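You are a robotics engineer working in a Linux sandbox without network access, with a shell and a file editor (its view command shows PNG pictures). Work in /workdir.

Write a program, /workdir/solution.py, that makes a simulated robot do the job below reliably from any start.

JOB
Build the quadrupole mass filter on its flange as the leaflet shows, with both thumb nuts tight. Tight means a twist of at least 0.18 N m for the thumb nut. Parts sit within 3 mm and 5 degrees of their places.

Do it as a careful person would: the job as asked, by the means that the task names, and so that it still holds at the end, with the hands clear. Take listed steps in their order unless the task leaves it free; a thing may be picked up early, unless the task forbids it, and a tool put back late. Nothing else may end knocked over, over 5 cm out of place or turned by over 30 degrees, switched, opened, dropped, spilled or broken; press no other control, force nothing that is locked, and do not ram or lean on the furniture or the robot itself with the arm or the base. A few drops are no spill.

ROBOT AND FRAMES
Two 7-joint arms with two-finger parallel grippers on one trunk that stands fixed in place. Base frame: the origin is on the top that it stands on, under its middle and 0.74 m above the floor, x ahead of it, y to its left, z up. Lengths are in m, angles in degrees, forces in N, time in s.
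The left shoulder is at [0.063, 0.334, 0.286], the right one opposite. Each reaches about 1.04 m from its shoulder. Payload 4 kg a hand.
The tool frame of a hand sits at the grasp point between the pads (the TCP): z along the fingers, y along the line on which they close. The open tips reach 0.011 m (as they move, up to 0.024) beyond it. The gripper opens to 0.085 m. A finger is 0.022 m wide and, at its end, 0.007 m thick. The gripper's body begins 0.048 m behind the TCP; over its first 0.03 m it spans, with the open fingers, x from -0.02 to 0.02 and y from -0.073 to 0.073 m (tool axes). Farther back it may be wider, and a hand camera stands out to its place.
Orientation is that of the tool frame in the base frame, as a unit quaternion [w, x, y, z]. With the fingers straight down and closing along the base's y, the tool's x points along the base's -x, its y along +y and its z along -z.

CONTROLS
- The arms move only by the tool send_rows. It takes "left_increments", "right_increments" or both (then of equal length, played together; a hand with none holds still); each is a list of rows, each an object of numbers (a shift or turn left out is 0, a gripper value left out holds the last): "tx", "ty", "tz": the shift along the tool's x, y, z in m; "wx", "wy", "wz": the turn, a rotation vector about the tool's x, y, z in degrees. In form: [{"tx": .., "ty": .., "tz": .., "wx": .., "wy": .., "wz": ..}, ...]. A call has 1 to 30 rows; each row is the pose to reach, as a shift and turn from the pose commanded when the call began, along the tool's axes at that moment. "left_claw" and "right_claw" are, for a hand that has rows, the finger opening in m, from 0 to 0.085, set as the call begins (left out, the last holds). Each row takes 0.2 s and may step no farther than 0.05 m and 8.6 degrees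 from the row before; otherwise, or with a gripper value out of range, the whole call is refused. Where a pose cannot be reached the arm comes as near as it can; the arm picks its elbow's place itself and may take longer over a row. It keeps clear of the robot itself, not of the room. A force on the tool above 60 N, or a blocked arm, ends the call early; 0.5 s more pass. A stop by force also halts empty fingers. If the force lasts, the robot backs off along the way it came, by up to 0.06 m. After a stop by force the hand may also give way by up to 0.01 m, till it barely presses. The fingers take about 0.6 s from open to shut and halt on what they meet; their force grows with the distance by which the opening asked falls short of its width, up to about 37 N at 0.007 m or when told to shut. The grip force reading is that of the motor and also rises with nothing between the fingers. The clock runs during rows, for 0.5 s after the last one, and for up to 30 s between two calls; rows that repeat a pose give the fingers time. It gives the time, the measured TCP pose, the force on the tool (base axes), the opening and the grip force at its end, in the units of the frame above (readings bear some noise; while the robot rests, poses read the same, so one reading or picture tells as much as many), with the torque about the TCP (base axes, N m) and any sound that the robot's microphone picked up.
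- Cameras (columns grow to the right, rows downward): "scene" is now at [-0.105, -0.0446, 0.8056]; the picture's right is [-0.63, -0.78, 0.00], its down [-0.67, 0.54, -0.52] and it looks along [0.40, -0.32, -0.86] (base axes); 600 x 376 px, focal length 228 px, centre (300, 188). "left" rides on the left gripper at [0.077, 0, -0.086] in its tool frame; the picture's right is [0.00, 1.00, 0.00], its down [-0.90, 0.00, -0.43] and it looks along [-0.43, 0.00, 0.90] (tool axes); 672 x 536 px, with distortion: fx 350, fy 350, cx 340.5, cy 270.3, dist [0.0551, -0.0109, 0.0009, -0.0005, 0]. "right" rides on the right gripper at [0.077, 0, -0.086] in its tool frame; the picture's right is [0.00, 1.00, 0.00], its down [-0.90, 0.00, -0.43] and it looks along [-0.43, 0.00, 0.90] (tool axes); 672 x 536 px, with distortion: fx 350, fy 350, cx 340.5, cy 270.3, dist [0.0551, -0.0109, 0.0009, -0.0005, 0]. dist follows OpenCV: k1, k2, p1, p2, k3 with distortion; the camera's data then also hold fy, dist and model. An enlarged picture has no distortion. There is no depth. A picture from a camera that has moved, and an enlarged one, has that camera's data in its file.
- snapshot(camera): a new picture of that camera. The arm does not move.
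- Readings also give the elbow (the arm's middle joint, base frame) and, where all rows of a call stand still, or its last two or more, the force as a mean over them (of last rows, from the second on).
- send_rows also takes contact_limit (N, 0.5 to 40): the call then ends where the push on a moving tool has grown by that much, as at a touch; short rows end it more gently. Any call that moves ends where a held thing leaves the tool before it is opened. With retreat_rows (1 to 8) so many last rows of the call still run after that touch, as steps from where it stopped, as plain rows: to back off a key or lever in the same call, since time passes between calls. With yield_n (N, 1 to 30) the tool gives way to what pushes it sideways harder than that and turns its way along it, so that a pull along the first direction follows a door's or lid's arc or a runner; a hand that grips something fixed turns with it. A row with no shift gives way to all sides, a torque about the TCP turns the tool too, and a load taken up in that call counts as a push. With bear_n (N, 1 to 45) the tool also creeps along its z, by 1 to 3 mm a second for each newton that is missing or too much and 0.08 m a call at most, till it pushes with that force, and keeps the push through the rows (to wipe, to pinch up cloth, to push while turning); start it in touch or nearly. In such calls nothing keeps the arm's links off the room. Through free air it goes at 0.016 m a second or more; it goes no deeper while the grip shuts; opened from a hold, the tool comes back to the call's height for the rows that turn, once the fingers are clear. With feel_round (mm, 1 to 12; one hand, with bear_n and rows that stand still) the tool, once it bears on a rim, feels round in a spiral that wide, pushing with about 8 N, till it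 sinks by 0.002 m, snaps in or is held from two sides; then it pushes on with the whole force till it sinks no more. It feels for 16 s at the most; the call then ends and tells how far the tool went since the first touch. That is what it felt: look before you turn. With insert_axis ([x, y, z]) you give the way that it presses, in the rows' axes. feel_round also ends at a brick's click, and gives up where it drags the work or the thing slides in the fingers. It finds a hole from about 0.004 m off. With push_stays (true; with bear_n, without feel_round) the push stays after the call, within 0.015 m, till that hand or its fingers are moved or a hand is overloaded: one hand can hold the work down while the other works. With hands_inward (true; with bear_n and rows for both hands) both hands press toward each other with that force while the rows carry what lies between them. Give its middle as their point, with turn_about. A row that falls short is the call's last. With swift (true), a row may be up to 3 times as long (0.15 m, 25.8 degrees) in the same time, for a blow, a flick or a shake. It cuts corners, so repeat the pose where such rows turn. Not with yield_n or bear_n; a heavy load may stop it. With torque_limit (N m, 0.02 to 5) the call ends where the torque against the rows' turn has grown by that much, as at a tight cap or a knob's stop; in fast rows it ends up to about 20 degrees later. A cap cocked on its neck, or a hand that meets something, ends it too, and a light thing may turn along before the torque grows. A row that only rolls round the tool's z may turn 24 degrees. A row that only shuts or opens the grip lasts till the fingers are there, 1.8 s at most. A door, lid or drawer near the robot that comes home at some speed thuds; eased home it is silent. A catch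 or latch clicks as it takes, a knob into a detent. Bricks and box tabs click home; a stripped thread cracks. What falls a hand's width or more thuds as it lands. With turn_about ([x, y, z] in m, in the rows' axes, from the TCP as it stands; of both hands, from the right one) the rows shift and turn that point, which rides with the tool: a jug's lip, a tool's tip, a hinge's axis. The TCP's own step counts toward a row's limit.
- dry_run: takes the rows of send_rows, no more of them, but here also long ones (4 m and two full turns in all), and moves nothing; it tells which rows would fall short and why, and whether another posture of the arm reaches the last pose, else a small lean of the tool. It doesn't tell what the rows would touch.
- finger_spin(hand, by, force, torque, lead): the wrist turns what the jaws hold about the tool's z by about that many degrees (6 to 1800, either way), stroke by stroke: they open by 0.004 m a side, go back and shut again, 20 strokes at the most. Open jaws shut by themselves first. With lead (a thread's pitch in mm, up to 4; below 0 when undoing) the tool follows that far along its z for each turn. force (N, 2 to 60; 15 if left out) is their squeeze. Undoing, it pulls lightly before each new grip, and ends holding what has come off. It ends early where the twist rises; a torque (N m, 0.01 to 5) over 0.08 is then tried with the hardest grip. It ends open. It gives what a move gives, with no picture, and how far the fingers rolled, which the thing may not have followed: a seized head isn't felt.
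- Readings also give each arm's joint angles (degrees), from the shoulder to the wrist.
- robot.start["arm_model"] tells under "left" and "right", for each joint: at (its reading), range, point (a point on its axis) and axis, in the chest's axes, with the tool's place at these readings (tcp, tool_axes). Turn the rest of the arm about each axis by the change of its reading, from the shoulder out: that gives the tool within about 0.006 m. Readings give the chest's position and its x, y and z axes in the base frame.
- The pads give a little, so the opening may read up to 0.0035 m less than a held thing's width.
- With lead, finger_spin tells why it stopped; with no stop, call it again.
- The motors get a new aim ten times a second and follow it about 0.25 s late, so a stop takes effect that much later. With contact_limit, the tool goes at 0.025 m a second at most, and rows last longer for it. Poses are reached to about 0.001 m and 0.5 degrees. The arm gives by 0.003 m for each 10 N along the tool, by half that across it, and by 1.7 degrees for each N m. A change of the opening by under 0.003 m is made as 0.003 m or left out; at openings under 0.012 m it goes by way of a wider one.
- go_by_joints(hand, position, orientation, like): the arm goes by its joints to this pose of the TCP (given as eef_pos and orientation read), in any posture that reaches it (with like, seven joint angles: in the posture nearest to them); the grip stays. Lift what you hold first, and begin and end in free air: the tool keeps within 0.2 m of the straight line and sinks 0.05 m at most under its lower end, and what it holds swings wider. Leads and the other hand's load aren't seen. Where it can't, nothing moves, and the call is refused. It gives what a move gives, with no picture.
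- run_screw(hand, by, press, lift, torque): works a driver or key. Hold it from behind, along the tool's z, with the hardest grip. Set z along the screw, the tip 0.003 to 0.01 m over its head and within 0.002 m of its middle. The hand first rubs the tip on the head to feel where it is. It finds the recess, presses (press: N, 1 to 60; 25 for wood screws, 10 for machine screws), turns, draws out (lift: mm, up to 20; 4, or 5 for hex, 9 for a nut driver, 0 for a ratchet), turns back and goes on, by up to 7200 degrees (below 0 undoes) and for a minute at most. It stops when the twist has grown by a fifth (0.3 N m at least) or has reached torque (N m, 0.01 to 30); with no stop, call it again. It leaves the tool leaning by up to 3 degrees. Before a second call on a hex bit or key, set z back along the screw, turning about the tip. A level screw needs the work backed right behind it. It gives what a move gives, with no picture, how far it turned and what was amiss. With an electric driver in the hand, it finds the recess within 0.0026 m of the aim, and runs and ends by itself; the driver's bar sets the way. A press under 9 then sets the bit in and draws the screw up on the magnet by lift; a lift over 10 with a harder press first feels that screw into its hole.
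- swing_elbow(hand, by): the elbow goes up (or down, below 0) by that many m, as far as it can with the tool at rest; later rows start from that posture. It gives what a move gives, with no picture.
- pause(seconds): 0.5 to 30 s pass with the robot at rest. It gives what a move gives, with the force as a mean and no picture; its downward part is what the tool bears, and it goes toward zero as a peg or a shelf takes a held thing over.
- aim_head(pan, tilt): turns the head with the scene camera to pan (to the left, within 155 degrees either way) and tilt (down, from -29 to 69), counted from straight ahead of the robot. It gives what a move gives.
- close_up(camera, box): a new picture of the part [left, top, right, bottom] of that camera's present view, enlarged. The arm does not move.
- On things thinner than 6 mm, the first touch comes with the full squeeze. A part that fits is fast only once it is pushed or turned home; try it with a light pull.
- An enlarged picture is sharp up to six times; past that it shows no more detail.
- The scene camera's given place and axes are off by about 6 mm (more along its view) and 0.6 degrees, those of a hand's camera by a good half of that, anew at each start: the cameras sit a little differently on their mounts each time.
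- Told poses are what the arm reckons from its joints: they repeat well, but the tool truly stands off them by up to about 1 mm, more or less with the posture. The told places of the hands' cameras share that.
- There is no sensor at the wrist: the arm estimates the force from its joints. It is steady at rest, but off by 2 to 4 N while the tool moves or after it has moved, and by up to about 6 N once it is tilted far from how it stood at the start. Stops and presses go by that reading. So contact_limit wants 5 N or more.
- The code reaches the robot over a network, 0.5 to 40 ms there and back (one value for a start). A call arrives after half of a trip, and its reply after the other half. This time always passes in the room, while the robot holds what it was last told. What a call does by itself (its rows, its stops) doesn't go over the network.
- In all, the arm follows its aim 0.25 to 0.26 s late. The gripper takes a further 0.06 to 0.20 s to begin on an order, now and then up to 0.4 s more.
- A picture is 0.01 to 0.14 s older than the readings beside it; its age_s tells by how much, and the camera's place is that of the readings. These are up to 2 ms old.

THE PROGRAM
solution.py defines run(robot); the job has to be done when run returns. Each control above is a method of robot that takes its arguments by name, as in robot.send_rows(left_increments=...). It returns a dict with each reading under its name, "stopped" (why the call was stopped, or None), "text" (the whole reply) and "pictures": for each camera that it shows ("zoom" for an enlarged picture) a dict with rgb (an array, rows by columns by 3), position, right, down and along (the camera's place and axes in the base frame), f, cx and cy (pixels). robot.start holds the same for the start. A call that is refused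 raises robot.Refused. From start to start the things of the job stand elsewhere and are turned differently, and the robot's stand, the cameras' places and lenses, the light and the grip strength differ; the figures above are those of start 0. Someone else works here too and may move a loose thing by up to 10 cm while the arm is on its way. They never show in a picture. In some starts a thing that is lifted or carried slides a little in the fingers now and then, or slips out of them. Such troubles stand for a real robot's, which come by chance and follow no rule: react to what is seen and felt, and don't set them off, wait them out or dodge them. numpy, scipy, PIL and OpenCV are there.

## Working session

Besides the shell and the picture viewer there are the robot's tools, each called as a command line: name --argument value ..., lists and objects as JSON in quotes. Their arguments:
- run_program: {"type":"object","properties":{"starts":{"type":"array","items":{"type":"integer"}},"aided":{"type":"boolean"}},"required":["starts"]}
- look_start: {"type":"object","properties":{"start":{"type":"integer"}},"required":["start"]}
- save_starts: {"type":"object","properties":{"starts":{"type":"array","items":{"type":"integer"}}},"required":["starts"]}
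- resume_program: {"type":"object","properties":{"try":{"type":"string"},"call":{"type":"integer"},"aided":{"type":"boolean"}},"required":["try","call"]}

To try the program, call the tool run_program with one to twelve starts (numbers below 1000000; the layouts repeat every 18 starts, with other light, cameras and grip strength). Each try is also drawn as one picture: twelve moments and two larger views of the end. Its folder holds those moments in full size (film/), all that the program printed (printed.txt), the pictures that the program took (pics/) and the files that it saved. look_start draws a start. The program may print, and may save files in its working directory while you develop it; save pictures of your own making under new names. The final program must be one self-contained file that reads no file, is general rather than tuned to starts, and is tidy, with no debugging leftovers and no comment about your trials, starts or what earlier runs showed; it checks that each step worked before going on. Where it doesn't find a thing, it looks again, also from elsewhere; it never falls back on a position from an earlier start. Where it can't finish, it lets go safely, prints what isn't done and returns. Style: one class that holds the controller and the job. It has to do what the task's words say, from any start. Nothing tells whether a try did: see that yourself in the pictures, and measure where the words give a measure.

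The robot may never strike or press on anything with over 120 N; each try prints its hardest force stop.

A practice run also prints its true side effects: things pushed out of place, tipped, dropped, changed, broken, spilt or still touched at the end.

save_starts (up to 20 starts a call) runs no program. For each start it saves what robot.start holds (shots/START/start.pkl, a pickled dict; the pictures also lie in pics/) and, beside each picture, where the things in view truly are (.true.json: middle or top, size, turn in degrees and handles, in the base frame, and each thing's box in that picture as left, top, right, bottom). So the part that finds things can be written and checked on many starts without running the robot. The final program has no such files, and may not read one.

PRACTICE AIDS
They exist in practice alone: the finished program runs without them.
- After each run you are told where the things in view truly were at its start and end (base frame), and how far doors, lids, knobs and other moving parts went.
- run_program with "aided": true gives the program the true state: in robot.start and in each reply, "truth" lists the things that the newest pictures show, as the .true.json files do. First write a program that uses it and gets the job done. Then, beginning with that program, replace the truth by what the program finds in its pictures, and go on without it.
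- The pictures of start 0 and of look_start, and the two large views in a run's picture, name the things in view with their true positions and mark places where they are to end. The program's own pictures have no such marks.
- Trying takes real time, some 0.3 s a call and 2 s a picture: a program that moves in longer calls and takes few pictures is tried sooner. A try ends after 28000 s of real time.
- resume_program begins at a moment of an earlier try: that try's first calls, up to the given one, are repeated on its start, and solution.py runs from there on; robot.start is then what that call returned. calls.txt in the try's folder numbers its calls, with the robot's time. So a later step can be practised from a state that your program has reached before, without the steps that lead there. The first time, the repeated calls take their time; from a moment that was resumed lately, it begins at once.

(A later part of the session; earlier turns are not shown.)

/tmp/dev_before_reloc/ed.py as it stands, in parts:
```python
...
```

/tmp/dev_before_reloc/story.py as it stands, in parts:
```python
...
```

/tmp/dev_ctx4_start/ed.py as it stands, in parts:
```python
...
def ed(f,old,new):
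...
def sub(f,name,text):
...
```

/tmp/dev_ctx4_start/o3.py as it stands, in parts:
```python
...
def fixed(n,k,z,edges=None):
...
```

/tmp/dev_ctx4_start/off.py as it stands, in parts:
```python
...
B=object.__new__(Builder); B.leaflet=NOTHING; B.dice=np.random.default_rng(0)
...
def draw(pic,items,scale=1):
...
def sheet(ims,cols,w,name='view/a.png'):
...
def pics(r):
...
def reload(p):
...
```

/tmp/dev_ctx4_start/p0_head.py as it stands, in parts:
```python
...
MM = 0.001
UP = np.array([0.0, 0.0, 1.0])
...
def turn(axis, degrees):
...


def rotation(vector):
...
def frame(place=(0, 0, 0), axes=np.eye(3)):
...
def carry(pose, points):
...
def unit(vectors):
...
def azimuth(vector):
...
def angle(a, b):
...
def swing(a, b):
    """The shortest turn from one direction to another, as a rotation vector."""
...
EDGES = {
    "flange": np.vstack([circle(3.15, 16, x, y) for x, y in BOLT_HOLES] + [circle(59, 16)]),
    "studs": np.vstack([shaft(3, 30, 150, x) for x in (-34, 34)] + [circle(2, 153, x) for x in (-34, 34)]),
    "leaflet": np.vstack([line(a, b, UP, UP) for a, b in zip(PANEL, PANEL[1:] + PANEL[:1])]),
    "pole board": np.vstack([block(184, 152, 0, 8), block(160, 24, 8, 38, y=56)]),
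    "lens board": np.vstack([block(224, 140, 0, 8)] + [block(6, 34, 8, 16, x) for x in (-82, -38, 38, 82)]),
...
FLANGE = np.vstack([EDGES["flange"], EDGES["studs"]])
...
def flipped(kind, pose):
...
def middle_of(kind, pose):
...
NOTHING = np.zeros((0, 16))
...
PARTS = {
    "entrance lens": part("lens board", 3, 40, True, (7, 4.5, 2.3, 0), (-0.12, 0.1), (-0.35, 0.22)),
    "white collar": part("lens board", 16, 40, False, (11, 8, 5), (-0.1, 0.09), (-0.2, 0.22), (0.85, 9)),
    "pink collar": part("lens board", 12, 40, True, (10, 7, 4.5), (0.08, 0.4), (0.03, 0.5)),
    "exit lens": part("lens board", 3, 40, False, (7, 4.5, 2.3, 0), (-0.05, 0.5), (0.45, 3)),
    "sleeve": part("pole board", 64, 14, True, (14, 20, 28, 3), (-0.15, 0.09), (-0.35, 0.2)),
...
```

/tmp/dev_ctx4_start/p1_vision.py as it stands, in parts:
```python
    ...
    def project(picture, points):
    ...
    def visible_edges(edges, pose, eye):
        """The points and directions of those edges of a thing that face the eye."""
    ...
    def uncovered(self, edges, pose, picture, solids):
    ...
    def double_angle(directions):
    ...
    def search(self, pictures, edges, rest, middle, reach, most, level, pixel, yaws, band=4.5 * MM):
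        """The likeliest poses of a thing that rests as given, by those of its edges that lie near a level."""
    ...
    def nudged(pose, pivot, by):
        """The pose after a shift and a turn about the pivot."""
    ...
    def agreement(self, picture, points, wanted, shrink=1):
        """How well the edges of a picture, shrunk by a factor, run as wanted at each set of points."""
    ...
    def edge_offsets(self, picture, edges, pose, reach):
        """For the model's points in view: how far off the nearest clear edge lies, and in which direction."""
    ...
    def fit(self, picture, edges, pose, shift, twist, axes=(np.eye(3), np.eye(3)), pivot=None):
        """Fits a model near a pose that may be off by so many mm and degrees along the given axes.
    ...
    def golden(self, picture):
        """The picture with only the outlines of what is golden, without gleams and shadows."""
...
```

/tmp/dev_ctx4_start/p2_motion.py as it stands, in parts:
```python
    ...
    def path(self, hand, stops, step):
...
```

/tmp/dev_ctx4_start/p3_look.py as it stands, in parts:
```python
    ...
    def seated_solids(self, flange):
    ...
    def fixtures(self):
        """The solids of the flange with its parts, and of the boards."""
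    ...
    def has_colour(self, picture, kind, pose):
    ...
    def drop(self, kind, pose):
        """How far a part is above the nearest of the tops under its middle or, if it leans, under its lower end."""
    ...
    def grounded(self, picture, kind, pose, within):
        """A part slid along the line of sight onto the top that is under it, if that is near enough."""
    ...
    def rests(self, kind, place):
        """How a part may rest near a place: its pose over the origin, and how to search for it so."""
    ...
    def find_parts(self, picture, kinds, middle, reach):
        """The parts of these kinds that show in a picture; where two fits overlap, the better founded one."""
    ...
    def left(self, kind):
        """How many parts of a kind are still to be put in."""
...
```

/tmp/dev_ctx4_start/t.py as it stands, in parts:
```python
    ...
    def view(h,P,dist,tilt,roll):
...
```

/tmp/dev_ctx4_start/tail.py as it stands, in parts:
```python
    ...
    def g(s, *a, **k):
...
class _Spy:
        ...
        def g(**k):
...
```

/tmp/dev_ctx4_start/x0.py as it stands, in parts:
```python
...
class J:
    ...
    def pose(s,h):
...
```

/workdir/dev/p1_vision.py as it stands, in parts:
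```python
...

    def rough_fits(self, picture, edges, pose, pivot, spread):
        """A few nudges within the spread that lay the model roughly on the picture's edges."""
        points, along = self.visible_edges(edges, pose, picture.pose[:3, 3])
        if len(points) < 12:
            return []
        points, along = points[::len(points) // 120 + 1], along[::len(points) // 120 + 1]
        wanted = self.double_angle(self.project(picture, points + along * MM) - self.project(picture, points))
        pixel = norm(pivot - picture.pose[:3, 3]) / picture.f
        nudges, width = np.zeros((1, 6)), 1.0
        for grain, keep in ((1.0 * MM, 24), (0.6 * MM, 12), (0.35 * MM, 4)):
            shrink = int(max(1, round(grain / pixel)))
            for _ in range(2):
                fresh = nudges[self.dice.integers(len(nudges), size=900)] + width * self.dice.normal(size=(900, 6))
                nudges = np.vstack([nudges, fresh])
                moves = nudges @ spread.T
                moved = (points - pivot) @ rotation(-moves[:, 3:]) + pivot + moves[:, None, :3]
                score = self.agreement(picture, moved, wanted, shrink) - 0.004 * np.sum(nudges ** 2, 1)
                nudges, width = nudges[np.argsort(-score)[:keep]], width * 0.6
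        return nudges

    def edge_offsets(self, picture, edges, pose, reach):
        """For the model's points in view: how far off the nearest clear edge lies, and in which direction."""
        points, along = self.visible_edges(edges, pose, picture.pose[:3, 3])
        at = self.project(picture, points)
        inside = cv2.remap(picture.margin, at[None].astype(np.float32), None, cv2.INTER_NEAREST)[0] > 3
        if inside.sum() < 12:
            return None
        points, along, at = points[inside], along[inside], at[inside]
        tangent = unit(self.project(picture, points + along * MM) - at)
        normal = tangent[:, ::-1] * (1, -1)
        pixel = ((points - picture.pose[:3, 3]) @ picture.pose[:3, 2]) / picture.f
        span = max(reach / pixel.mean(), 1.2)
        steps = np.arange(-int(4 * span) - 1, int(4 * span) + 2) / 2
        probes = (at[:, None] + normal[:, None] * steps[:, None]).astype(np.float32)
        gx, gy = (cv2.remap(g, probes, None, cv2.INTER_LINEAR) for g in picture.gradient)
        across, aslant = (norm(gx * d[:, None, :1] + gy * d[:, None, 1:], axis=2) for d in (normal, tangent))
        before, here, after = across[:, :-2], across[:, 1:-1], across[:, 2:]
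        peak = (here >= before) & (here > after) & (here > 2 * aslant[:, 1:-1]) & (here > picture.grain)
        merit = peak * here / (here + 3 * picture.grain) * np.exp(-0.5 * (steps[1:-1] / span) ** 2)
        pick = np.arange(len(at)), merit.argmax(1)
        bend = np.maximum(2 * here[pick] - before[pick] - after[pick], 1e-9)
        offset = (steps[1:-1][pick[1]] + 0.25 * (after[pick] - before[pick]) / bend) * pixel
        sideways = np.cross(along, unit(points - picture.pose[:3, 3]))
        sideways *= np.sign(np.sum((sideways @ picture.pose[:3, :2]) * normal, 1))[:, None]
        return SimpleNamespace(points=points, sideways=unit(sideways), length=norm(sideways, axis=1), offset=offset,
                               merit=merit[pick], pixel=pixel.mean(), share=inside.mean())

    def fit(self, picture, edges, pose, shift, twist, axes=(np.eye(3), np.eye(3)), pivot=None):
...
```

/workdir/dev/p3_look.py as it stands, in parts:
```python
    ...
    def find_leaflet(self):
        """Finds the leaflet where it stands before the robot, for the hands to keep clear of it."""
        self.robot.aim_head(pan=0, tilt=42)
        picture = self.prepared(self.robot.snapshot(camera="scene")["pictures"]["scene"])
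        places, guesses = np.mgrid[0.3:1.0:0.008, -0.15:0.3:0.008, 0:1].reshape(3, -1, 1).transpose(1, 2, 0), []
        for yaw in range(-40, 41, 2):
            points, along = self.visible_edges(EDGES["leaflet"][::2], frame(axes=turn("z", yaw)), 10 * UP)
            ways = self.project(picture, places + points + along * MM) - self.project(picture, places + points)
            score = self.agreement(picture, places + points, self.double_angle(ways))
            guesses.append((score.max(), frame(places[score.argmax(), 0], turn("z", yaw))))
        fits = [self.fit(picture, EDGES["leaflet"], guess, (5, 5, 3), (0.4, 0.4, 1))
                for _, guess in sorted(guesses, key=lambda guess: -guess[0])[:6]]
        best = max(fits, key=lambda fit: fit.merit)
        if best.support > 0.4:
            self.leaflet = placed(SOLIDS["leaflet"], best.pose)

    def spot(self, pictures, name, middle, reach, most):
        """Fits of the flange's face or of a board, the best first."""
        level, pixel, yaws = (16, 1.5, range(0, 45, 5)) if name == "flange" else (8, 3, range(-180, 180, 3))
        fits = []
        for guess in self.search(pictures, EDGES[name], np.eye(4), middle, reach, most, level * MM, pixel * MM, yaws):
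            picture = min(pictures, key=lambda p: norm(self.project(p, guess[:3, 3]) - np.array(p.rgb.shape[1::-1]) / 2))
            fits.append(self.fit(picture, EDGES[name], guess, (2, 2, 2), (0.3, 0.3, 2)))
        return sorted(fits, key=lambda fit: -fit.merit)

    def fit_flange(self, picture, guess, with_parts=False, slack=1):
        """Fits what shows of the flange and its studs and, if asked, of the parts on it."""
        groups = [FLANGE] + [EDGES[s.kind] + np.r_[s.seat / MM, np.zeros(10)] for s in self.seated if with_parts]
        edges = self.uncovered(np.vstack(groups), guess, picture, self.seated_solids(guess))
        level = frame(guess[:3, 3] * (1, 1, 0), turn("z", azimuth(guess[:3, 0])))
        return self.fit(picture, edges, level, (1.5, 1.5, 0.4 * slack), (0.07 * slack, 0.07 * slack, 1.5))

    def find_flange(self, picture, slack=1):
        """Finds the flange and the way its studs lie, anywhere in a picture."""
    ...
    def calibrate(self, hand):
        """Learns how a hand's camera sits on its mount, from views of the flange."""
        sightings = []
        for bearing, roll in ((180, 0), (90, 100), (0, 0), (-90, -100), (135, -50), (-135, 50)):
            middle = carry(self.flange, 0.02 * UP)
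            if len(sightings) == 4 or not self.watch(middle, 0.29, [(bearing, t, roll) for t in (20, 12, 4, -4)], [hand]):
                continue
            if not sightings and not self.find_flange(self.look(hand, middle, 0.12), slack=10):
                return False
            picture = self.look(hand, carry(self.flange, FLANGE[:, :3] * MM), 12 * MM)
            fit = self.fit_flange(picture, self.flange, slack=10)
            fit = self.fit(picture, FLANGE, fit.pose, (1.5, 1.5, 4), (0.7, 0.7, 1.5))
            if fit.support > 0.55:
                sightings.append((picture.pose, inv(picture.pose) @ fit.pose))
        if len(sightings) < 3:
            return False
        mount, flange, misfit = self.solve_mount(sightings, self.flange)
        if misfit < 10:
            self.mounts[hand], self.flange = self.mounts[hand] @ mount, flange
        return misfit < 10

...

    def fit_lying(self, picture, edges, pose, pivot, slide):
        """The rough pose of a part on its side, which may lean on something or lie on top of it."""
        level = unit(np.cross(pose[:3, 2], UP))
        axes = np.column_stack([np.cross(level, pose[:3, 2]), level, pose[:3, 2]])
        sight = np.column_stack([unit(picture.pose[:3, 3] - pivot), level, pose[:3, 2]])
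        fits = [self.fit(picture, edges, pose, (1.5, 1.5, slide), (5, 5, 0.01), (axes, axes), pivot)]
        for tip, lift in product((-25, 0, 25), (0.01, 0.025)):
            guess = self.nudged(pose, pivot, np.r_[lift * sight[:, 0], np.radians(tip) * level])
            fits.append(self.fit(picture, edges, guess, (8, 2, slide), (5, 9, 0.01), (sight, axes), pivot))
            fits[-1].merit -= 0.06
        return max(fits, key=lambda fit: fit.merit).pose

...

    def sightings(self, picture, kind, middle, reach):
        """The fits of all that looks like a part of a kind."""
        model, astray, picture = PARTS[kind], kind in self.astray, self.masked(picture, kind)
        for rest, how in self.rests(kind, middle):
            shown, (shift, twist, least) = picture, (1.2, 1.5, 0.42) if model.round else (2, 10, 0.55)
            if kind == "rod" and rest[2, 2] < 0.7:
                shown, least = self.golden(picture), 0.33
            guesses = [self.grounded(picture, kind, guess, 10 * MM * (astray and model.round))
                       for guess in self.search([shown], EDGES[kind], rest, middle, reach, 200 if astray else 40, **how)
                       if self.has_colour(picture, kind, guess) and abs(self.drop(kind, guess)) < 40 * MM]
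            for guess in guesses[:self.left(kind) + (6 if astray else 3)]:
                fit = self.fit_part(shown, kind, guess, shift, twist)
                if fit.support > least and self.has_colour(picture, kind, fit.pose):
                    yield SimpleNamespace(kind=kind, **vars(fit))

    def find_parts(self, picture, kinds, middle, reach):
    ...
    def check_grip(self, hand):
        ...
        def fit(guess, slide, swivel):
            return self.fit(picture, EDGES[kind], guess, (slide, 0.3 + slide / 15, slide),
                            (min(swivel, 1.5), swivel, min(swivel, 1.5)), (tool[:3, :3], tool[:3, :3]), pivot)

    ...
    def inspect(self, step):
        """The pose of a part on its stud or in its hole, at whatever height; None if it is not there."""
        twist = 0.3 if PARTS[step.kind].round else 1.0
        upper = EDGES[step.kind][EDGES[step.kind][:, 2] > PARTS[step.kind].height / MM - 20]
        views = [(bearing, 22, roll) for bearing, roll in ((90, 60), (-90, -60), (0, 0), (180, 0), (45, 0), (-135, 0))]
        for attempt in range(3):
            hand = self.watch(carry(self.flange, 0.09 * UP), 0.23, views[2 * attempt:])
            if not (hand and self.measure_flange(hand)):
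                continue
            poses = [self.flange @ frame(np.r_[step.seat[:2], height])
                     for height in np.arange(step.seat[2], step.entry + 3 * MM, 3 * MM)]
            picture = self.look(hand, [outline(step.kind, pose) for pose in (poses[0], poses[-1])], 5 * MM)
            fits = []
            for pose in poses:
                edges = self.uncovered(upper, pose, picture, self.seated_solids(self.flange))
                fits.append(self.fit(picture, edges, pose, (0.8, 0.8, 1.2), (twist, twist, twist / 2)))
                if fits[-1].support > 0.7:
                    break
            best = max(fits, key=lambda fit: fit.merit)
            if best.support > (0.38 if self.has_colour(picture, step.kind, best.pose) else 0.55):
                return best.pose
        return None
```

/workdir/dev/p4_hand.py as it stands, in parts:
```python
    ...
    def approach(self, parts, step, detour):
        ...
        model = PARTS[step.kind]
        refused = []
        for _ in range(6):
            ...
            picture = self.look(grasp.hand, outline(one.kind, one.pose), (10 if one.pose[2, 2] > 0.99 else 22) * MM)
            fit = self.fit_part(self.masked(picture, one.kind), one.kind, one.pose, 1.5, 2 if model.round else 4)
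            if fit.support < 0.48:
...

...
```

```bash
cd /workdir && for r in 18 22; do grep -B3 -A4 "did not shut" runs/024_start$r/dev.txt | cut -c1-260; echo; done; grep -h "RAISE" runs/02[014]*/dev.txt | sed 's/.*RAISE/RAISE/' | sort | uniq -c | sort -rn | head -30; grep -h "exit lens" -A12 runs/02[014]*/dev.txt | grep "let_go at 13[3-9]" | awk '{print $5}' | tr '\n' ' '
```

```text
 465.8 #349 install DONE spacer (3.9s)
 468.8 #352 survey pic90 at [ 654.  -189.6   30. ] boards ['p', 'l']: spac [ 650 -179   15] t1 s0.63 TRUE [ 651 -180   16] t0 [ 346 -190  127] t0 (1.7s)
 473.6 #355 approach right spacer [ 651.  -180.2    8.2] y-0.0 t0.1 lean 0 hold [0. 0. 4.] open 26 pic91 sup 0.87 ERR [-0.  -0.2 -0.3] tt0 (1.2s)
 479.0 #359 RAISE in take RuntimeError('the fingers did not shut on the spacer')
 483.8 #363 survey pic92 at [ 653.8 -189.7   30. ] boards ['p', 'l']: spac [ 591 -153   16] t0 s0.60 TRUE [ 592 -153   16] t0 [ 346 -190  127] t0 (1.6s)
 489.8 #366 approach right spacer [ 592.6 -153.1    8.5] y-0.0 t0.1 lean 0 hold [0. 0. 4.] open 26 pic93 sup 0.86 ERR [ 0.6 -0.1  0. ] tt0 (0.4s)
 493.8 #369 take w 14.0 (0.0s)
 499.6 #373 measure_flange True [ 380.5 -190.4    0.3] y0.2 t0.0 pic94 sup 0.87 (0.2s)

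 457.8 #348 install DONE spacer (4.7s)
 461.6 #351 survey pic87 at [ 655.1 -189.1   30. ] boards ['p', 'l']: spac [ 648 -161   15] t0 s0.62 TRUE [ 648 -162   16] t0 [ 346 -190  127] t0 (1.6s)
 467.6 #354 approach right spacer [ 648.6 -162.2    8.2] y0.0 t0.0 lean 12 hold [0. 0. 4.] open 26 pic88 sup 0.84 ERR [ 0.6 -0.3 -0.3] tt0 (1.9s)
 472.7 #358 RAISE in take RuntimeError('the fingers did not shut on the spacer')
 478.2 #362 survey pic89 at [ 655.1 -188.9   30. ] boards ['p', 'l']: spac [ 717 -176   15] t0 s0.69 TRUE [ 717 -177   16] t0 [ 346 -190  127] t0 (1.7s)
 484.7 #365 approach right spacer [ 717.9 -177.1    8.3] y0.0 t0.1 lean 0 hold [0. 0. 4.] open 26 pic90 sup 0.84 ERR [ 0.9 -0.1 -0.2] tt0 (0.5s)
 489.1 #368 take w 14.0 (0.0s)
 495.3 #372 measure_flange True [ 380.4 -189.6    0.2] y-0.1 t0.0 pic91 sup 0.88 (0.2s)

     13 RAISE in approach RuntimeError('the rod is not where it was seen')
      9 RAISE in play RuntimeError('the rod slipped out of the fingers')
      8 RAISE in approach RuntimeError('there is no way to take the exit lens')
      6 RAISE in locate RuntimeError('no entrance lens is to be seen')
      5 RAISE in take RuntimeError('the fingers did not shut on the rod')
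      4 RAISE in approach RuntimeError('the entrance lens is not where it was seen')
      3 RAISE in travel RuntimeError('the right arm was held up on its way')
      3 RAISE in travel RuntimeError('the left arm was held up on its way')
      3 RAISE in take RuntimeError('the fingers did not shut on the spacer')
      3 RAISE in take RuntimeError('the fingers did not shut on the exit lens')
      3 RAISE in play RuntimeError('the white collar slipped out of the fingers')
      3 RAISE in play RuntimeError('the pink collar slipped out of the fingers')
      3 RAISE in play RuntimeError('the entrance lens slipped out of the fingers')
      3 RAISE in check_grip RuntimeError('the rod cannot be made out between the fingers')
      3 RAISE in approach RuntimeError('there is no way to take the spacer')
      2 RAISE in play RuntimeError('the sleeve slipped out of the fingers')
      2 RAISE in play RuntimeError('the nut slipped out of the fingers')
      2 RAISE in install RuntimeError('the rod is not in its seat')
      2 RAISE in approach RuntimeError('there is no way to take the rod')
      2 RAISE in approach RuntimeError('there is no way to take the entrance lens')
      2 RAISE in approach RuntimeError('the looks at the rod do not agree')
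      1 RAISE in play RuntimeError('the exit lens slipped out of the fingers')
      1 RAISE in locate RuntimeError('no exit lens is to be seen')
      1 RAISE in install RuntimeError('the exit lens is not in its seat')
      1 RAISE in install RuntimeError('the entrance lens is not in its seat')
      1 RAISE in carry_to_flange RuntimeError('the entrance lens cannot be brought to the flange')
135.3 135.1 134.9 135.5 134.7 135.8 134.7 135.7 134.9 134.9 135.1 134.8 135.1 134.9 135.7 134.7 135.2 135.1 135.0 134.7 135.6 134.8 
```

```bash
cd /workdir && python3 dev/story.py 023 | cut -c1-220; python3 dev/story.py 022 | cut -c1-220
```

```text
== 023_start0
OK   169.7  sleeve [ 590.1 -176.2 180.2] y-150.1 t0.2 | surveys 1  | right sleeve [ 588.8 -175.3 7.5] y-0.0 t0.0 lean 0
FAIL 231.9 ('the sleeve is not where it was seen') | surveys 72 play,approach,approach,approach,approach,approach,approach,approach,approach,approach,approach,approach,approach,approach,approach,install | right sleeve [ 
== 023_start1
OK   118.9 ('the white collar slipped out of the fingers') | surveys 1  | left white collar [ 306.5 -201.2 24.8] y57.6 t11.0 lean 0
OK   332.1  rod [ 520.6 -188.3 180.2] y156.7 t0.4 | surveys 1  | right rod [ 761.4 -135.2 8.5] y-0.0 t0.4 lean 12
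OK   416.7  rod [ 449.2 -214.2 181.2] y-164.6 t0.2 | surveys 3 travel | left rod [ 342.3 -250.1 5.3] y177.2 t89.1 lean 72 > right rod [ 388. -314.8 0.1] y-0.0 t3.4 lean 0
OK   581.8 ('the rod cannot be brought to the flange') | surveys 3 approach | right rod [ 383.6 -309.1 0.2] y-0.0 t4.5 lean 0
OK   664.7  spacer [ 501.4 -231.2 180.6] y-164.7 t0.4 | surveys 1  | right spacer [ 387.9 -284.4 0. ] y-0.0 t0.3 lean 0
OK   734.9  spacer [ 700.4 -221.7 95.5] y157.4 t0.4 | surveys 1  | right spacer [ 691. -225.2 8.7] y0.0 t0.5 lean 0
== 023_start10
OK   85.8 ('the entrance lens slipped out of the fingers') | surveys 1  | left entrance lens [ 44. -227.9 15.4] y176.7 t0.7 lean 24
OK   281.9  pink collar [ 421.6 -310.1 179. ] y179.9 t0.2 | surveys 1  | right pink collar [ 419.9 -318.3 0. ] y-1.7 t0.0 lean 0
OK   338.0  rod [ 501.7 -157.3 179.9] y-157.3 t0.2 | surveys 1  | right rod [ 584.2 -129.5 8.4] y-0.0 t0.3 lean 0
OK   408.6  rod [ 670.6 -137. 111.7] y-149.7 t0.2 | surveys 1  | right rod [ 671.1 -136.6 7.6] y0.0 t0.1 lean 0
OK   462.2  rod [ 470.7 -172.5 180.6] y-165.1 t0.5 | surveys 3 carry_to_flange | right rod [ 549.9 -181.1 5.3] y31.7 t89.2 lean 72 > right rod [ 463.4 -277.4 0.1] y-0.0 t4.4 lean 0
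FAIL 589.5 ('the rod is not where it was seen') | surveys 71 approach,approach,approach,approach,approach,approach,approach,approach,approach,approach,approach,approach,travel,approach,approach,install | 
== 023_start13
FAIL 137.1  white collar [ 295.1 -188.2 179. ] y82.1 t8.5 | surveys 199 carry_to_flange,take,locate,take,take,approach,take,locate,locate,locate,locate,locate,locate,locate,locate,install | left white collar [ 295. -179.
== 023_start3
OK   176.1  sleeve [ 587. -197.9 146.2] y-135.0 t0.4 | surveys 1  | right sleeve [ 720.7 -185.8 8.3] y0.0 t1.5 lean 0
FAIL 225.3 ('there is no way to take the sleeve') | surveys 71 approach,approach,approach,approach,approach,approach,approach,approach,approach,approach,approach,approach,approach,approach,approach,install | 
== 023_start4
OK   215.4  sleeve [ 720.8 -198.7 180.8] y-179.9 t0.3 | surveys 1  | right sleeve [ 720. -198.8 8.2] y-0.0 t0.1 lean 0
OK   435.7  rod [ 460.8 -184.6 179.1] y172.4 t0.3 | surveys 1  | right rod [ 454. -186.4 0. ] y0.0 t0.1 lean 0
OK   537.5  spacer [ 495.1 -199.7 180.7] y-138.4 t1.7 | surveys 1  | right spacer [ 483.8 -201.2 0. ] y-0.0 t1.2 lean 0
OK   616.5  exit lens [307. -94.7 140.7] y126.0 t0.3 | surveys 1  | right exit lens [307. -94.4 -2. ] y129.4 t1.4 lean 0
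OK   683.0  nut [ 687.7 -246.8 180.2] y-165.1 t0.6 | surveys 1  | right nut [ 590.1 -219.9 8. ] y-0.0 t0.2 lean 0
FAIL 744.3  nut [ 696.6 -205.7 35.1] y179.9 t178.9 | surveys 71 approach,approach,approach,approach,approach,install | DETOUR right nut [ 695.7 -205.5 22.5] y0.0 t178.7 lean 180 > DETOUR right nut [ 695.7 -205.3 22.7] y0
== 023_start6
OK   166.6  sleeve [ 579.1 -216.6 180.4] y-172.5 t0.3 | surveys 1  | right sleeve [ 551.7 -208.5 0. ] y-0.0 t0.0 lean -12
OK   295.4  pink collar [ 521.3 -309.2 180.6] y-180.0 t0.4 | surveys 1  | right pink collar [ 520.2 -308.4 0.5] y1.4 t0.1 lean 0
OK   376.7  rod [ 661.8 -203.7 89.8] y-175.0 t0.0 | surveys 1  | right rod [ 786.8 -120.6 7. ] y-0.0 t0.8 lean 24
OK   443.2 ('the rod cannot be brought to the flange') | surveys 1  | right rod [ 591.8 -281.2 0.2] y-0.0 t5.1 lean 0
OK   681.5  nut [ 720.8 -243.3 180.1] y-166.9 t0.3 | surveys 1  | right nut [ 793.5 -210.3 8. ] y-0.0 t0.6 lean 12
FAIL 720.0 ('there is no way to take the nut') | surveys 74 approach,approach,approach,approach,approach,approach,approach,approach,approach,approach,approach,approach,approach,approach,approach,install | 
== 023_start8
OK   133.3  white collar [ 283.4 -135.5 125. ] y179.5 t0.6 | surveys 1  | left white collar [ 322.3 -107.3 -0.1] y176.7 t0.0 lean 0
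OK   243.9 ('the sleeve cannot be made out between the fingers' | surveys 1  | right sleeve [ 499.9 -311.2 0. ] y0.0 t1.1 lean 0
OK   318.7  pink collar [382.7 -81.9 162.3] y179.5 t0.3 | surveys 1  | left pink collar [408.5 -75.6 -0.2] y176.0 t0.0 lean 0
OK   387.5  rod [ 543.1 -151.1 180. ] y-165.1 t0.4 | surveys 1  | right rod [ 583.6 -135.6 7.5] y-0.0 t0.1 lean 0
OK   484.2  rod [ 387.2 -180.9 180.1] y-165.1 t0.1 | surveys 0  | 
FAIL 505.7 ('the rod is not where it was seen') | surveys 73 approach,approach,approach,approach,approach,approach,approach,approach,approach,approach,approach,approach,approach,approach,approach,install | 
== 022_start0
OK   170.1  sleeve [ 588.7 -176.2 146.8] y-150.0 t0.2 | surveys 1  | right sleeve [ 589.2 -175.5 8. ] y-0.0 t0.1 lean 0
OK   329.7  rod [ 644.9 -130. 180.9] y-164.8 t0.1 | surveys 1  | right rod [ 600.3 -121.3 7.4] y0.0 t0.1 lean 0
OK   493.0  spacer [ 580.4 -219.1 181.4] y-177.7 t0.5 | surveys 1  | right spacer [ 528.3 -212.5 0. ] y-0.0 t1.2 lean 0
FAIL 582.6  exit lens [210.7 -99. 109.9] y177.6 t0.3 | surveys 15 approach,approach,approach,approach,approach,approach,approach,approach,approach,approach,approach,approach,approach,approach,approach,install | 
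== 022_start10
OK   90.2  entrance lens [ 193.2 -147.9 116.2] y178.5 t0.2 | surveys 1  | left entrance lens [ 227.2 -158.8 14.7] y-2.3 t19.1 lean 0
OK   154.0  white collar [ 226.2 -187.7 89.2] y177.3 t0.4 | surveys 1  | left white collar [ 263.2 -162. 4. ] y0.1 t5.0 lean 0
FAIL 226.1  sleeve [ 424.6 -189.3 180.4] y-145.0 t0.2 | surveys 15 approach,approach,approach,approach,approach,approach,approach,approach,approach,approach,approach,approach,approach,approach,approach,install | 
== 022_start14
OK   178.0  sleeve [ 345.3 -189.4 180.4] y-149.7 t0.4 | surveys 0  | 
OK   199.6 ('the sleeve is not where it was seen') | surveys 3 approach | right sleeve [ 710. -185.7 8.2] y-0.0 t0.1 lean 0
OK   287.4  pink collar [ 162. -123.9 121.5] y94.0 t18.6 | surveys 1  | left pink collar [ 193.6 -100.6 9.3] y11.8 t25.9 lean 0
OK   472.6  spacer [ 503.8 -177.9 181.2] y-127.4 t0.2 | surveys 1  | right spacer [ 499.4 -180.6 0. ] y-0.0 t1.0 lean 0
OK   532.0  spacer [ 413.7 -188.2 180.4] y-164.9 t0.2 | surveys 0  | 
OK   566.7  exit lens [ 378.5 -190.5 163.2] y-179.8 t0.1 | surveys 0  | 
OK   595.6  nut [ 424.3 -198.3 180.5] y-179.7 t0.4 | surveys 1  | right nut [ 394.7 -193.1 137.1] y0.0 t0.3 lean 0
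OK   648.5 ('the nut is not where it was seen') | surveys 7 approach,approach,approach,approach,approach | right nut [ 621.5 -223.3 7.5] y-0.0 t0.1 lean 0
== 022_start3
FAIL 91.3  entrance lens [339.9 -69.7 181. ] y-179.9 t0.2 | surveys 15 approach,approach,approach,approach,take,take,take,take,approach,approach,approach,approach,take,take,take,install | left entrance lens [ 355.4 -103.
== 022_start6
OK   118.0  white collar [ 364.3 -164.3 106.9] y-177.8 t0.1 | surveys 1  | right white collar [ 398.4 -134. 8.3] y11.5 t23.7 lean 0
OK   182.8  sleeve [ 709.6 -242.6 112.4] y164.7 t0.3 | surveys 1  | right sleeve [ 817.6 -166.4 7.8] y-0.0 t0.4 lean 24
OK   231.1 ('there is no way to take the sleeve') | surveys 2 approach | right sleeve [ 636.5 -232.4 8.3] y167.6 t80.2 lean -48
OK   355.8  rod [ 676.9 -196.2 180.4] y-164.9 t0.1 | surveys 1  | right rod [ 713.4 -171.3 7.6] y-0.0 t0.2 lean 0
OK   397.2 ('there is no way to take the rod') | surveys 1  | right rod [ 750.4 -145.9 7.6] y-0.0 t0.5 lean 12
OK   445.1 ('there is no way to take the rod') | surveys 3 play | right rod [ 787.1 -120.8 7.5] y-0.0 t0.9 lean 24 > right rod [ 786.3 -120.3 7. ] y0.0 t0.9 lean 24
FAIL 512.4 ('there is no way to take the rod') | surveys 32 approach,approach,approach,approach,approach,approach,approach,approach,approach,approach,approach,approach,approach,approach,approach,install | 
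== 022_start8
OK   91.7  entrance lens [ 379.6 -189.6 162.2] y180.0 t0.1 | surveys 0  | 
FAIL 201.9 ('the sleeve slipped out of the fingers') | surveys 16 approach,approach,approach,approach,approach,approach,approach,approach,approach,approach,approach,approach,approach,approach,approach,install | 
```

```bash
cd /workdir && cat > /tmp/t3.py <<'E'
exec(open('/workdir/dev/off.py').read())
P=pics('024_start29')
t=[t for t in P[85]['truth'] if t['name']=='pole rod' and t['tilt']>80][0]; print(t)
ims=[]
for n in (84,85,86,87,88,101):
    pic=reload(P[n]); g=B.golden(pic)
    best=None
    T=frame(t['centre'],turn('z',t['yaw'])@turn('y',90))@frame(-.05*UP)
    T[2,3]=.006
    out=[]
    for q in (pic,g):
        f=B.fit(q,EDGES['rod'],T,(1.5,1.5,.1),(.01,.01,2),pivot=middle_of('rod',T))
        f2=B.fit(q,EDGES['rod'],f.pose,(1.5,1.5,4),(2,2,2),pivot=middle_of('rod',T))
        out.append('%.2f %s -> %.2f %s t%.1f'%(f.support,middle_of('rod',f.pose)*1e3,f2.support,middle_of('rod',f2.pose)*1e3,angle(f2.pose[:3,2],UP)))
    print(n,' | '.join(out))
    g.rgb=np.clip(g.log*600,0,255).astype('u1'); ims.append(draw(g,[(EDGES['rod'],f.pose)]))
sheet(ims,3,600)
E
python3 /tmp/t3.py
```

```text
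{'name': 'pole rod', 'centre': [0.576, -0.311, 0.006], 'size': [0.012, 0.012, 0.1], 'yaw': -92.0, 'tilt': 90, 'foot_top_z': [-0.002, 0.014]}
84 0.03 [ 575.48 -310.77    6.  ] -> 0.06 [ 575.2  -310.35    6.04] t89.9 | 0.00 [ 576. -311.    6.] -> 0.00 [ 576. -311.    6.] t90.0
85 0.04 [ 576.13 -311.15    6.  ] -> 0.04 [ 576.13 -311.16    5.98] t90.0 | 0.00 [ 576. -311.    6.] -> 0.00 [ 576. -311.    6.] t90.0
86 0.00 [ 575.85 -310.99    6.  ] -> 0.05 [ 575.29 -311.16    7.91] t89.7 | 0.00 [ 576. -311.    6.] -> 0.00 [ 576. -311.    6.] t90.0
87 0.06 [ 575.6  -311.72    6.  ] -> 0.04 [ 575.23 -311.64    8.38] t89.7 | 0.00 [ 576. -311.    6.] -> 0.00 [ 576. -311.    6.] t90.0
88 0.03 [ 576.06 -311.      6.  ] -> 0.04 [ 575.93 -310.65    7.35] t90.3 | 0.00 [ 576. -311.    6.] -> 0.00 [ 576. -311.    6.] t90.0
101 0.02 [ 575.   -310.96    6.  ] -> 0.03 [ 574.96 -311.07    7.72] t90.4 | 0.00 [ 576. -311.    6.] -> 0.00 [ 576. -311.    6.] t90.0
```

View /workdir/view/a.png

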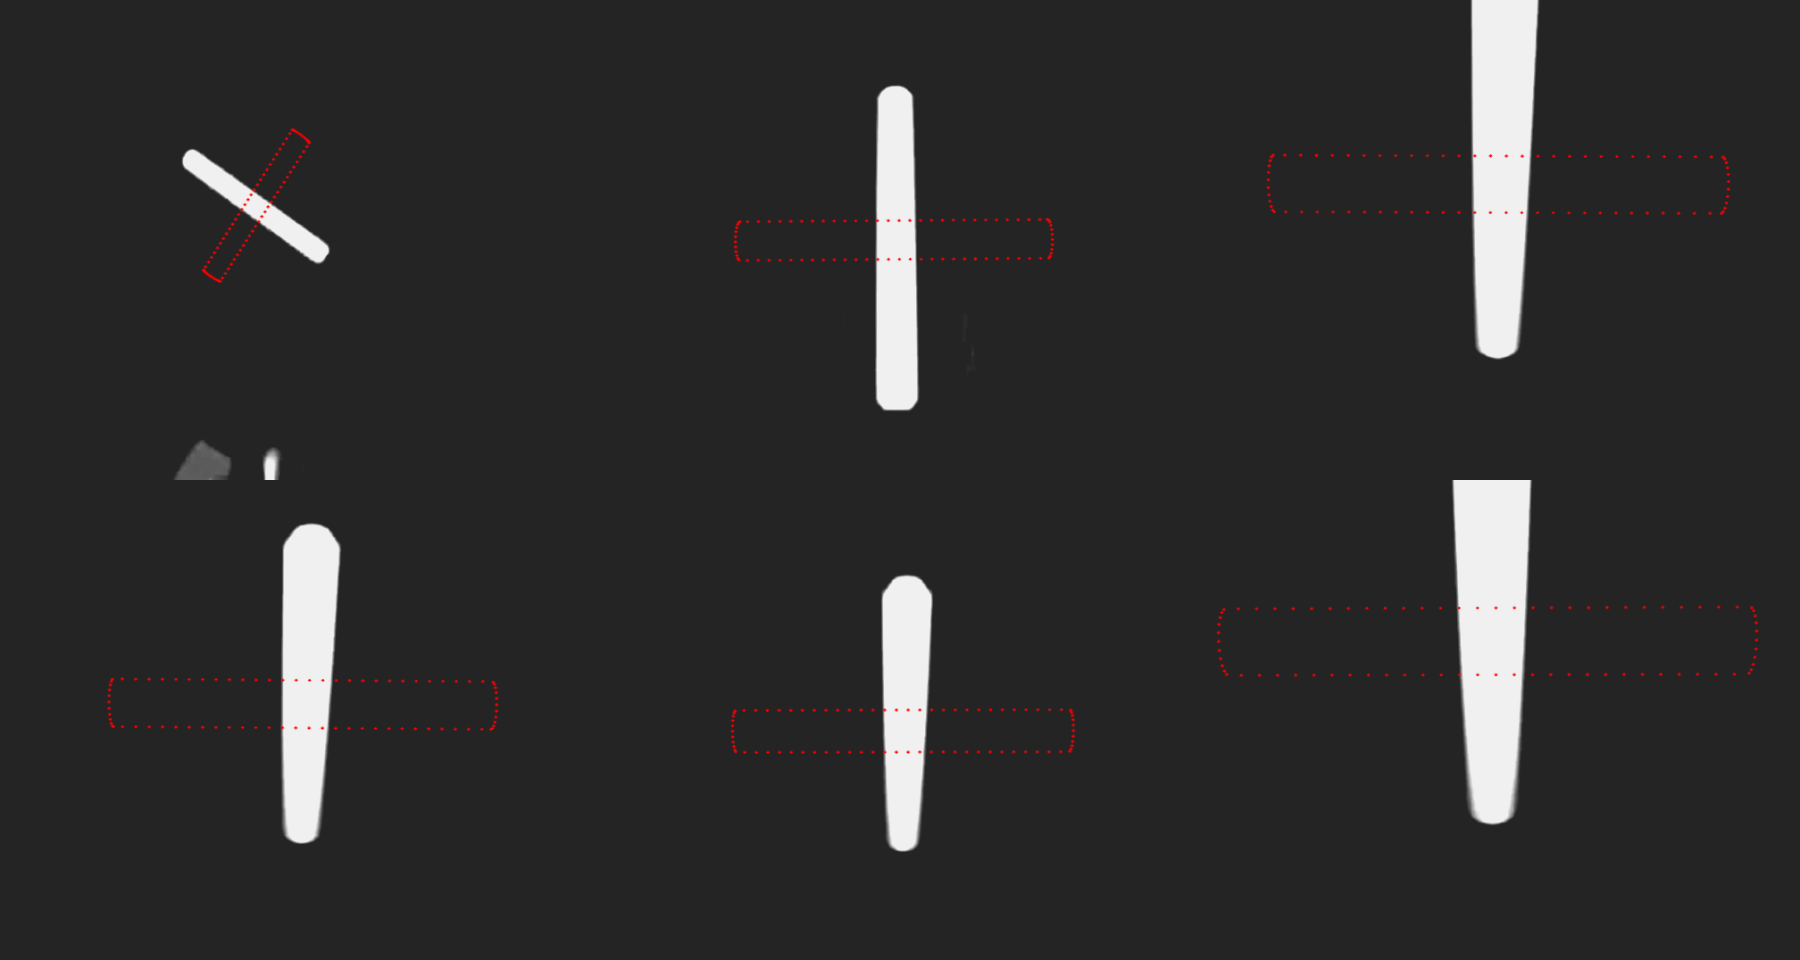

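```bash
cd /workdir && cat > /tmp/e1.py <<'E'
import sys; sys.path.insert(0,'/workdir/dev')
from ed import *
sub('p1','rough_fits','''
    def rough_fits(self, views, pose, pivot, spread):
        """A few nudges within the spread that lay the model roughly on the edges of each view."""
        probes = []
        for picture, edges in views:
            points, along = self.visible_edges(edges, pose, picture.pose[:3, 3])
            if len(points) < 12:
                return []
            points, along = points[::len(points) // 120 + 1], along[::len(points) // 120 + 1]
            wanted = self.double_angle(self.project(picture, points + along * MM) - self.project(picture, points))
            probes.append((picture, points - pivot, wanted, norm(pivot - picture.pose[:3, 3]) / picture.f))
        nudges, width = np.zeros((1, 6)), 1.0
        for grain, keep in 2 * [(1.0 * MM, 24)] + 2 * [(0.6 * MM, 12)] + 2 * [(0.35 * MM, 4)]:
            fresh = nudges[self.dice.integers(len(nudges), size=900)] + width * self.dice.normal(size=(900, 6))
            nudges = np.vstack([nudges, fresh])
            moves = nudges @ spread.T
            turns, places = rotation(-moves[:, 3:]), pivot + moves[:, None, :3]
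            scores = [self.agreement(picture, arms @ turns + places, wanted, int(max(1, round(grain / pixel))))
                      for picture, arms, wanted, pixel in probes]
            nudges = nudges[np.argsort(0.004 * np.sum(nudges ** 2, 1) - np.mean(scores, 0))[:keep]]
            width *= 0.6
        return nudges
''')
ed('p1','''        return SimpleNamespace(points=points, sideways=unit(sideways), length=norm(sideways, axis=1), offset=offset,
                               merit=merit[pick], pixel=pixel.mean(), share=inside.mean())
''','''        scale = max(reach / 2, 0.6 * pixel.mean())
        met = (merit[pick] > 0) * np.exp(-0.5 * (offset / (1.5 * scale)) ** 2)
        return SimpleNamespace(points=points, sideways=unit(sideways), offset=offset,
                               weight=(merit[pick] > 0) / (scale ** 2 + offset ** 2) / 9,
                               support=met.mean() * min(1.0, inside.mean() / 0.7), clarity=np.mean(met * merit[pick]),
                               evidence=(met - 0.35) @ norm(sideways, axis=1))
''')
sub('p1','fit','''
    def fit(self, pictures, edges, pose, shift, twist, axes=(np.eye(3), np.eye(3)), pivot=None, screens=NOTHING):
        """Fits a model to pictures, near a pose that may be off by so many mm and degrees along the given axes.

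        Gives the pose; as support, the least share of the model's edges that a picture shows there; and as evidence,
        how far those that show outweigh those that do not. Edges behind the screens are left out.
        """
        views = [(picture, self.uncovered(edges, pose, picture, screens)) for picture in pictures]
        best = SimpleNamespace(pose=pose, support=0.0, merit=-1.0, evidence=0.0)
        if min(len(shown) for _, shown in views) < 20:
            return best
        pivot = carry(pose, views[0][1][:, :3].mean(0) * MM) if pivot is None else pivot
        spread = block_diag(*axes) * np.r_[np.multiply(shift, MM), np.radians(twist)]
        for nudge in self.rough_fits(views, pose, pivot, spread):
            for reach in np.array([0.9, 0.6, 0.45, 0.3, 0.2, 0.2, 0.2]) * MM:
                by = spread @ nudge
                seen = [self.edge_offsets(*view, self.nudged(pose, pivot, by), reach) for view in views]
                if not all(seen):
                    break
                points, sideways, offset, weight = (np.concatenate([getattr(one, name) for one in seen])
                                                    for name in ("points", "sideways", "offset", "weight"))
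                slope = np.hstack([sideways, np.cross(points - pivot - by[:3], sideways)]) @ spread
                nudge = nudge + np.linalg.solve(slope.T * weight @ slope + np.eye(6), slope.T * weight @ offset - nudge)
            else:
                merit = np.mean([one.support + 0.3 * one.clarity for one in seen]) - 0.004 * nudge @ nudge
                if merit > best.merit:
                    best = SimpleNamespace(pose=self.nudged(pose, pivot, spread @ nudge), merit=merit,
                                           support=min(one.support for one in seen),
                                           evidence=sum(one.evidence for one in seen))
        return best
''')
ed('p3','self.fit(picture, EDGES["leaflet"]','self.fit([picture], EDGES["leaflet"]')
ed('p3','self.fit(picture, EDGES[name], guess','self.fit([picture], EDGES[name], guess')
ed('p3','''        edges = self.uncovered(np.vstack(groups), guess, picture, self.seated_solids(guess))
        level = frame(guess[:3, 3] * (1, 1, 0), turn("z", azimuth(guess[:3, 0])))
        return self.fit(picture, edges, level, (1.5, 1.5, 0.4 * slack), (0.07 * slack, 0.07 * slack, 1.5))
''','''        level = frame(guess[:3, 3] * (1, 1, 0), turn("z", azimuth(guess[:3, 0])))
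        return self.fit([picture], np.vstack(groups), level, (1.5, 1.5, 0.4 * slack), (0.07 * slack, 0.07 * slack, 1.5),
                        screens=self.seated_solids(level))
''')
ed('p3','self.fit(picture, FLANGE, fit.pose','self.fit([picture], FLANGE, fit.pose')
ed('p3','''            return self.fit(picture, EDGES[kind], guess, (slide''','''            return self.fit([picture], EDGES[kind], guess, (slide''')
ed('p3','''                edges = self.uncovered(upper, pose, picture, self.seated_solids(self.flange))
                fits.append(self.fit(picture, edges, pose, (0.8, 0.8, 1.2), (twist, twist, twist / 2)))
''','''                fits.append(self.fit([picture], upper, pose, (0.8, 0.8, 1.2), (twist, twist, twist / 2),
                                     screens=self.seated_solids(self.flange)))
''')
sub('p3','masked','''
    def suited(self, picture, kind, pose):
        """The picture as it best shows a part that may lie anywhere: without the edges of all that is fixed."""
        if kind not in self.astray:
            return picture
        things = [(FLANGE, self.flange)] + [(EDGES[name], place) for name, place in self.boards.items()]
        things += [(EDGES[s.kind], self.flange @ frame(s.seat)) for s in self.seated]
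        clear, eye = (picture.margin > 0).astype(np.uint8), picture.pose[:3, 3]
        for edges, place in things:
            edges = self.uncovered(edges, place, picture, self.seated_solids(self.flange))
            points, along = self.visible_edges(edges, place, eye)
            strokes = self.project(picture, np.stack([points - 3 * MM * along, points + 3 * MM * along], axis=1))
            cv2.polylines(clear, list(strokes.round().astype(np.int32)), False, 0)
        picture = SimpleNamespace(**{**vars(picture), "margin": cv2.distanceTransform(clear, cv2.DIST_L2, 3)})
        return self.golden(picture) if kind == "rod" and abs(pose[2, 2]) < 0.7 else picture
''')
sub('p3','fit_lying','''
    def fit_lying(self, pictures, kind, pose):
        """The rough pose of a part on its side, which may lean on something or lie on top of it."""
        pivot, slide = middle_of(kind, pose), PARTS[kind].height / MM / 12
        level = unit(np.cross(pose[:3, 2], UP))
        axes = np.column_stack([np.cross(level, pose[:3, 2]), level, pose[:3, 2]])
        sight = np.column_stack([unit(pictures[0].pose[:3, 3] - pivot), level, pose[:3, 2]])
        fits = [self.fit(pictures, EDGES[kind], pose, (1.5, 1.5, slide), (5, 5, 0.01), (axes, axes), pivot, self.fixtures())]
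        flat = self.nudged(pose, pivot, np.r_[0, 0, 0, swing(pose[:3, 2], pose[:3, 2] * (1, 1, 0))])
        flat = self.grounded(pictures[0], kind, flat, 0.05)
        pivot = middle_of(kind, flat)
        for tip, lift in product((-25, 0, 25), (0.005, 0.022)):
            guess = self.nudged(flat, pivot, np.r_[lift * sight[:, 0], np.radians(tip) * level])
            fits.append(self.fit(pictures, EDGES[kind], guess, (8, 2, slide), (5, 9, 0.01), (sight, axes), pivot,
                                 self.fixtures()))
            fits[-1].merit -= 0.06
        return max(fits, key=lambda fit: fit.merit).pose
''')
sub('p3','fit_part','''
    def fit_part(self, pictures, kind, pose, shift, twist, unsure=False):
        """Fits what shows of a part; its distance from the first camera is the least certain.

        If its pose is unsure, it may be upside down or lean, though a plate is likeliest to lie flat.
        """
        model, upright, screens = PARTS[kind], abs(pose[2, 2]) > 0.7, self.fixtures()
        shifts, twists = (shift, shift, 2.5 * shift), (twist, twist, 0.01 if model.round else 4)
        fits = []
        for way in [pose] + [flipped(kind, pose)] * (unsure and not model.either_way):
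            if unsure and not upright:
                way = self.fit_lying(pictures, kind, way)
            pivot = middle_of(kind, way) + upright * np.sign(way[2, 2]) * way[:3, 2] * model.height / 2
            sight = rotation(swing(UP, pictures[0].pose[:3, 3] - pivot))
            fits.append(self.fit(pictures, EDGES[kind], way, shifts, twists, (sight, way[:3, :3]), pivot, screens))
            if model.round:
                fits[-1].pose = self.grounded(pictures[0], kind, fits[-1].pose, (5 if len(pictures) == 1 else 2) * MM)
            elif kind in self.astray:
                flat = self.nudged(way, pivot, np.r_[0, 0, 0, swing(way[:3, 2], way[2, 2] * UP)])
                flat = self.grounded(pictures[0], kind, flat, 20 * MM)
                fits.append(self.fit(pictures, EDGES[kind], flat, (shift, shift, 0.3), (0.2, 0.2, 4), screens=screens))
                fits[-1].evidence *= 1.15
        return max(fits, key=lambda fit: fit.evidence)
''')
sub('p3','sightings','''
    def sightings(self, picture, kind, middle, reach):
        """The fits of all that looks like a part of a kind."""
        model, astray = PARTS[kind], kind in self.astray
        for rest, how in self.rests(kind, middle):
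            shown = self.suited(picture, kind, rest)
            shift, twist, least = (1.2, 1.5, 0.42 if rest[2, 2] > 0.7 else 0.36) if model.round else (2, 10, 0.55)
            guesses = [self.grounded(picture, kind, guess, 10 * MM * (astray and model.round))
                       for guess in self.search([shown], EDGES[kind], rest, middle, reach, 200 if astray else 40, **how)
                       if self.has_colour(picture, kind, guess) and abs(self.drop(kind, guess)) < 40 * MM]
            for guess in guesses[:self.left(kind) + (6 if astray else 3)]:
                fit = self.fit_part([shown], kind, guess, shift, twist, astray)
                if fit.support > least and self.has_colour(picture, kind, fit.pose):
                    yield SimpleNamespace(kind=kind, first_look=picture, looks=[], **vars(fit))
''')
E
python3 /tmp/e1.py
cat > /tmp/t3.py <<'E'
exec(open('/workdir/dev/off.py').read())
P=pics('024_start29')
def D(f): return '%.2f %s t%.1f'%(f.support,middle_of('rod',f.pose)*1e3,angle(f.pose[:3,2],UP))
for n,m in ((84,85),(84,99),(114,113),(114,86),(123,124),(123,121),(116,119),(140,142)):
    pic=reload(P[n]); t=time.time()
    f=B.find_parts(pic,['rod'],np.array([.55,-.31,0]),.18)
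    if not f: print(n,'none'); continue
    f=f[0]; t1=time.time(); p2=reload(P[m])
    g=B.fit_part([B.suited(q,'rod',f.pose) for q in (pic,p2)],'rod',f.pose,1.5,2,True)
    c=middle_of('rod',g.pose)
    print(n,m,D(f),'->',D(g),'base %.0f'%angle(pic.pose[:3,3]-c,p2.pose[:3,3]-c),'%.1f %.1fs'%(t1-t,time.time()-t1))
E
python3 /tmp/t3.py
```

```text
84 85 0.74 [ 575.02 -312.08   13.32] t90.8 -> 0.61 [ 575.23 -311.71    9.45] t88.3 base 3 3.4 1.1s
84 99 0.74 [ 575.02 -312.08   13.32] t90.8 -> 0.65 [ 575.19 -312.3    12.28] t90.6 base 2 3.5 1.0s
114 113 0.79 [ 557.56 -312.25   23.32] t110.7 -> 0.42 [ 559.8  -312.13   21.67] t108.6 base 24 6.2 1.1s
114 86 0.79 [ 557.55 -312.25   23.33] t110.8 -> 0.48 [ 575.8  -311.68    6.77] t90.9 base 70 6.3 1.2s
123 124 0.82 [ 558.58 -312.69   25.2 ] t106.4 -> 0.00 [ 558.58 -312.69   25.2 ] t106.4 base 35 5.2 0.9s
123 121 0.82 [ 558.58 -312.69   25.23] t106.4 -> 0.00 [ 558.58 -312.69   25.23] t106.4 base 50 5.4 1.0s
116 119 0.81 [ 575.55 -312.07   23.14] t91.0 -> 0.64 [ 579.72 -312.21   22.89] t85.2 base 16 3.8 1.2s
140 142 0.63 [ 553.3  -310.78   25.94] t114.2 -> 0.36 [ 572.71 -312.06    8.43] t92.8 base 40 6.7 1.0s
```

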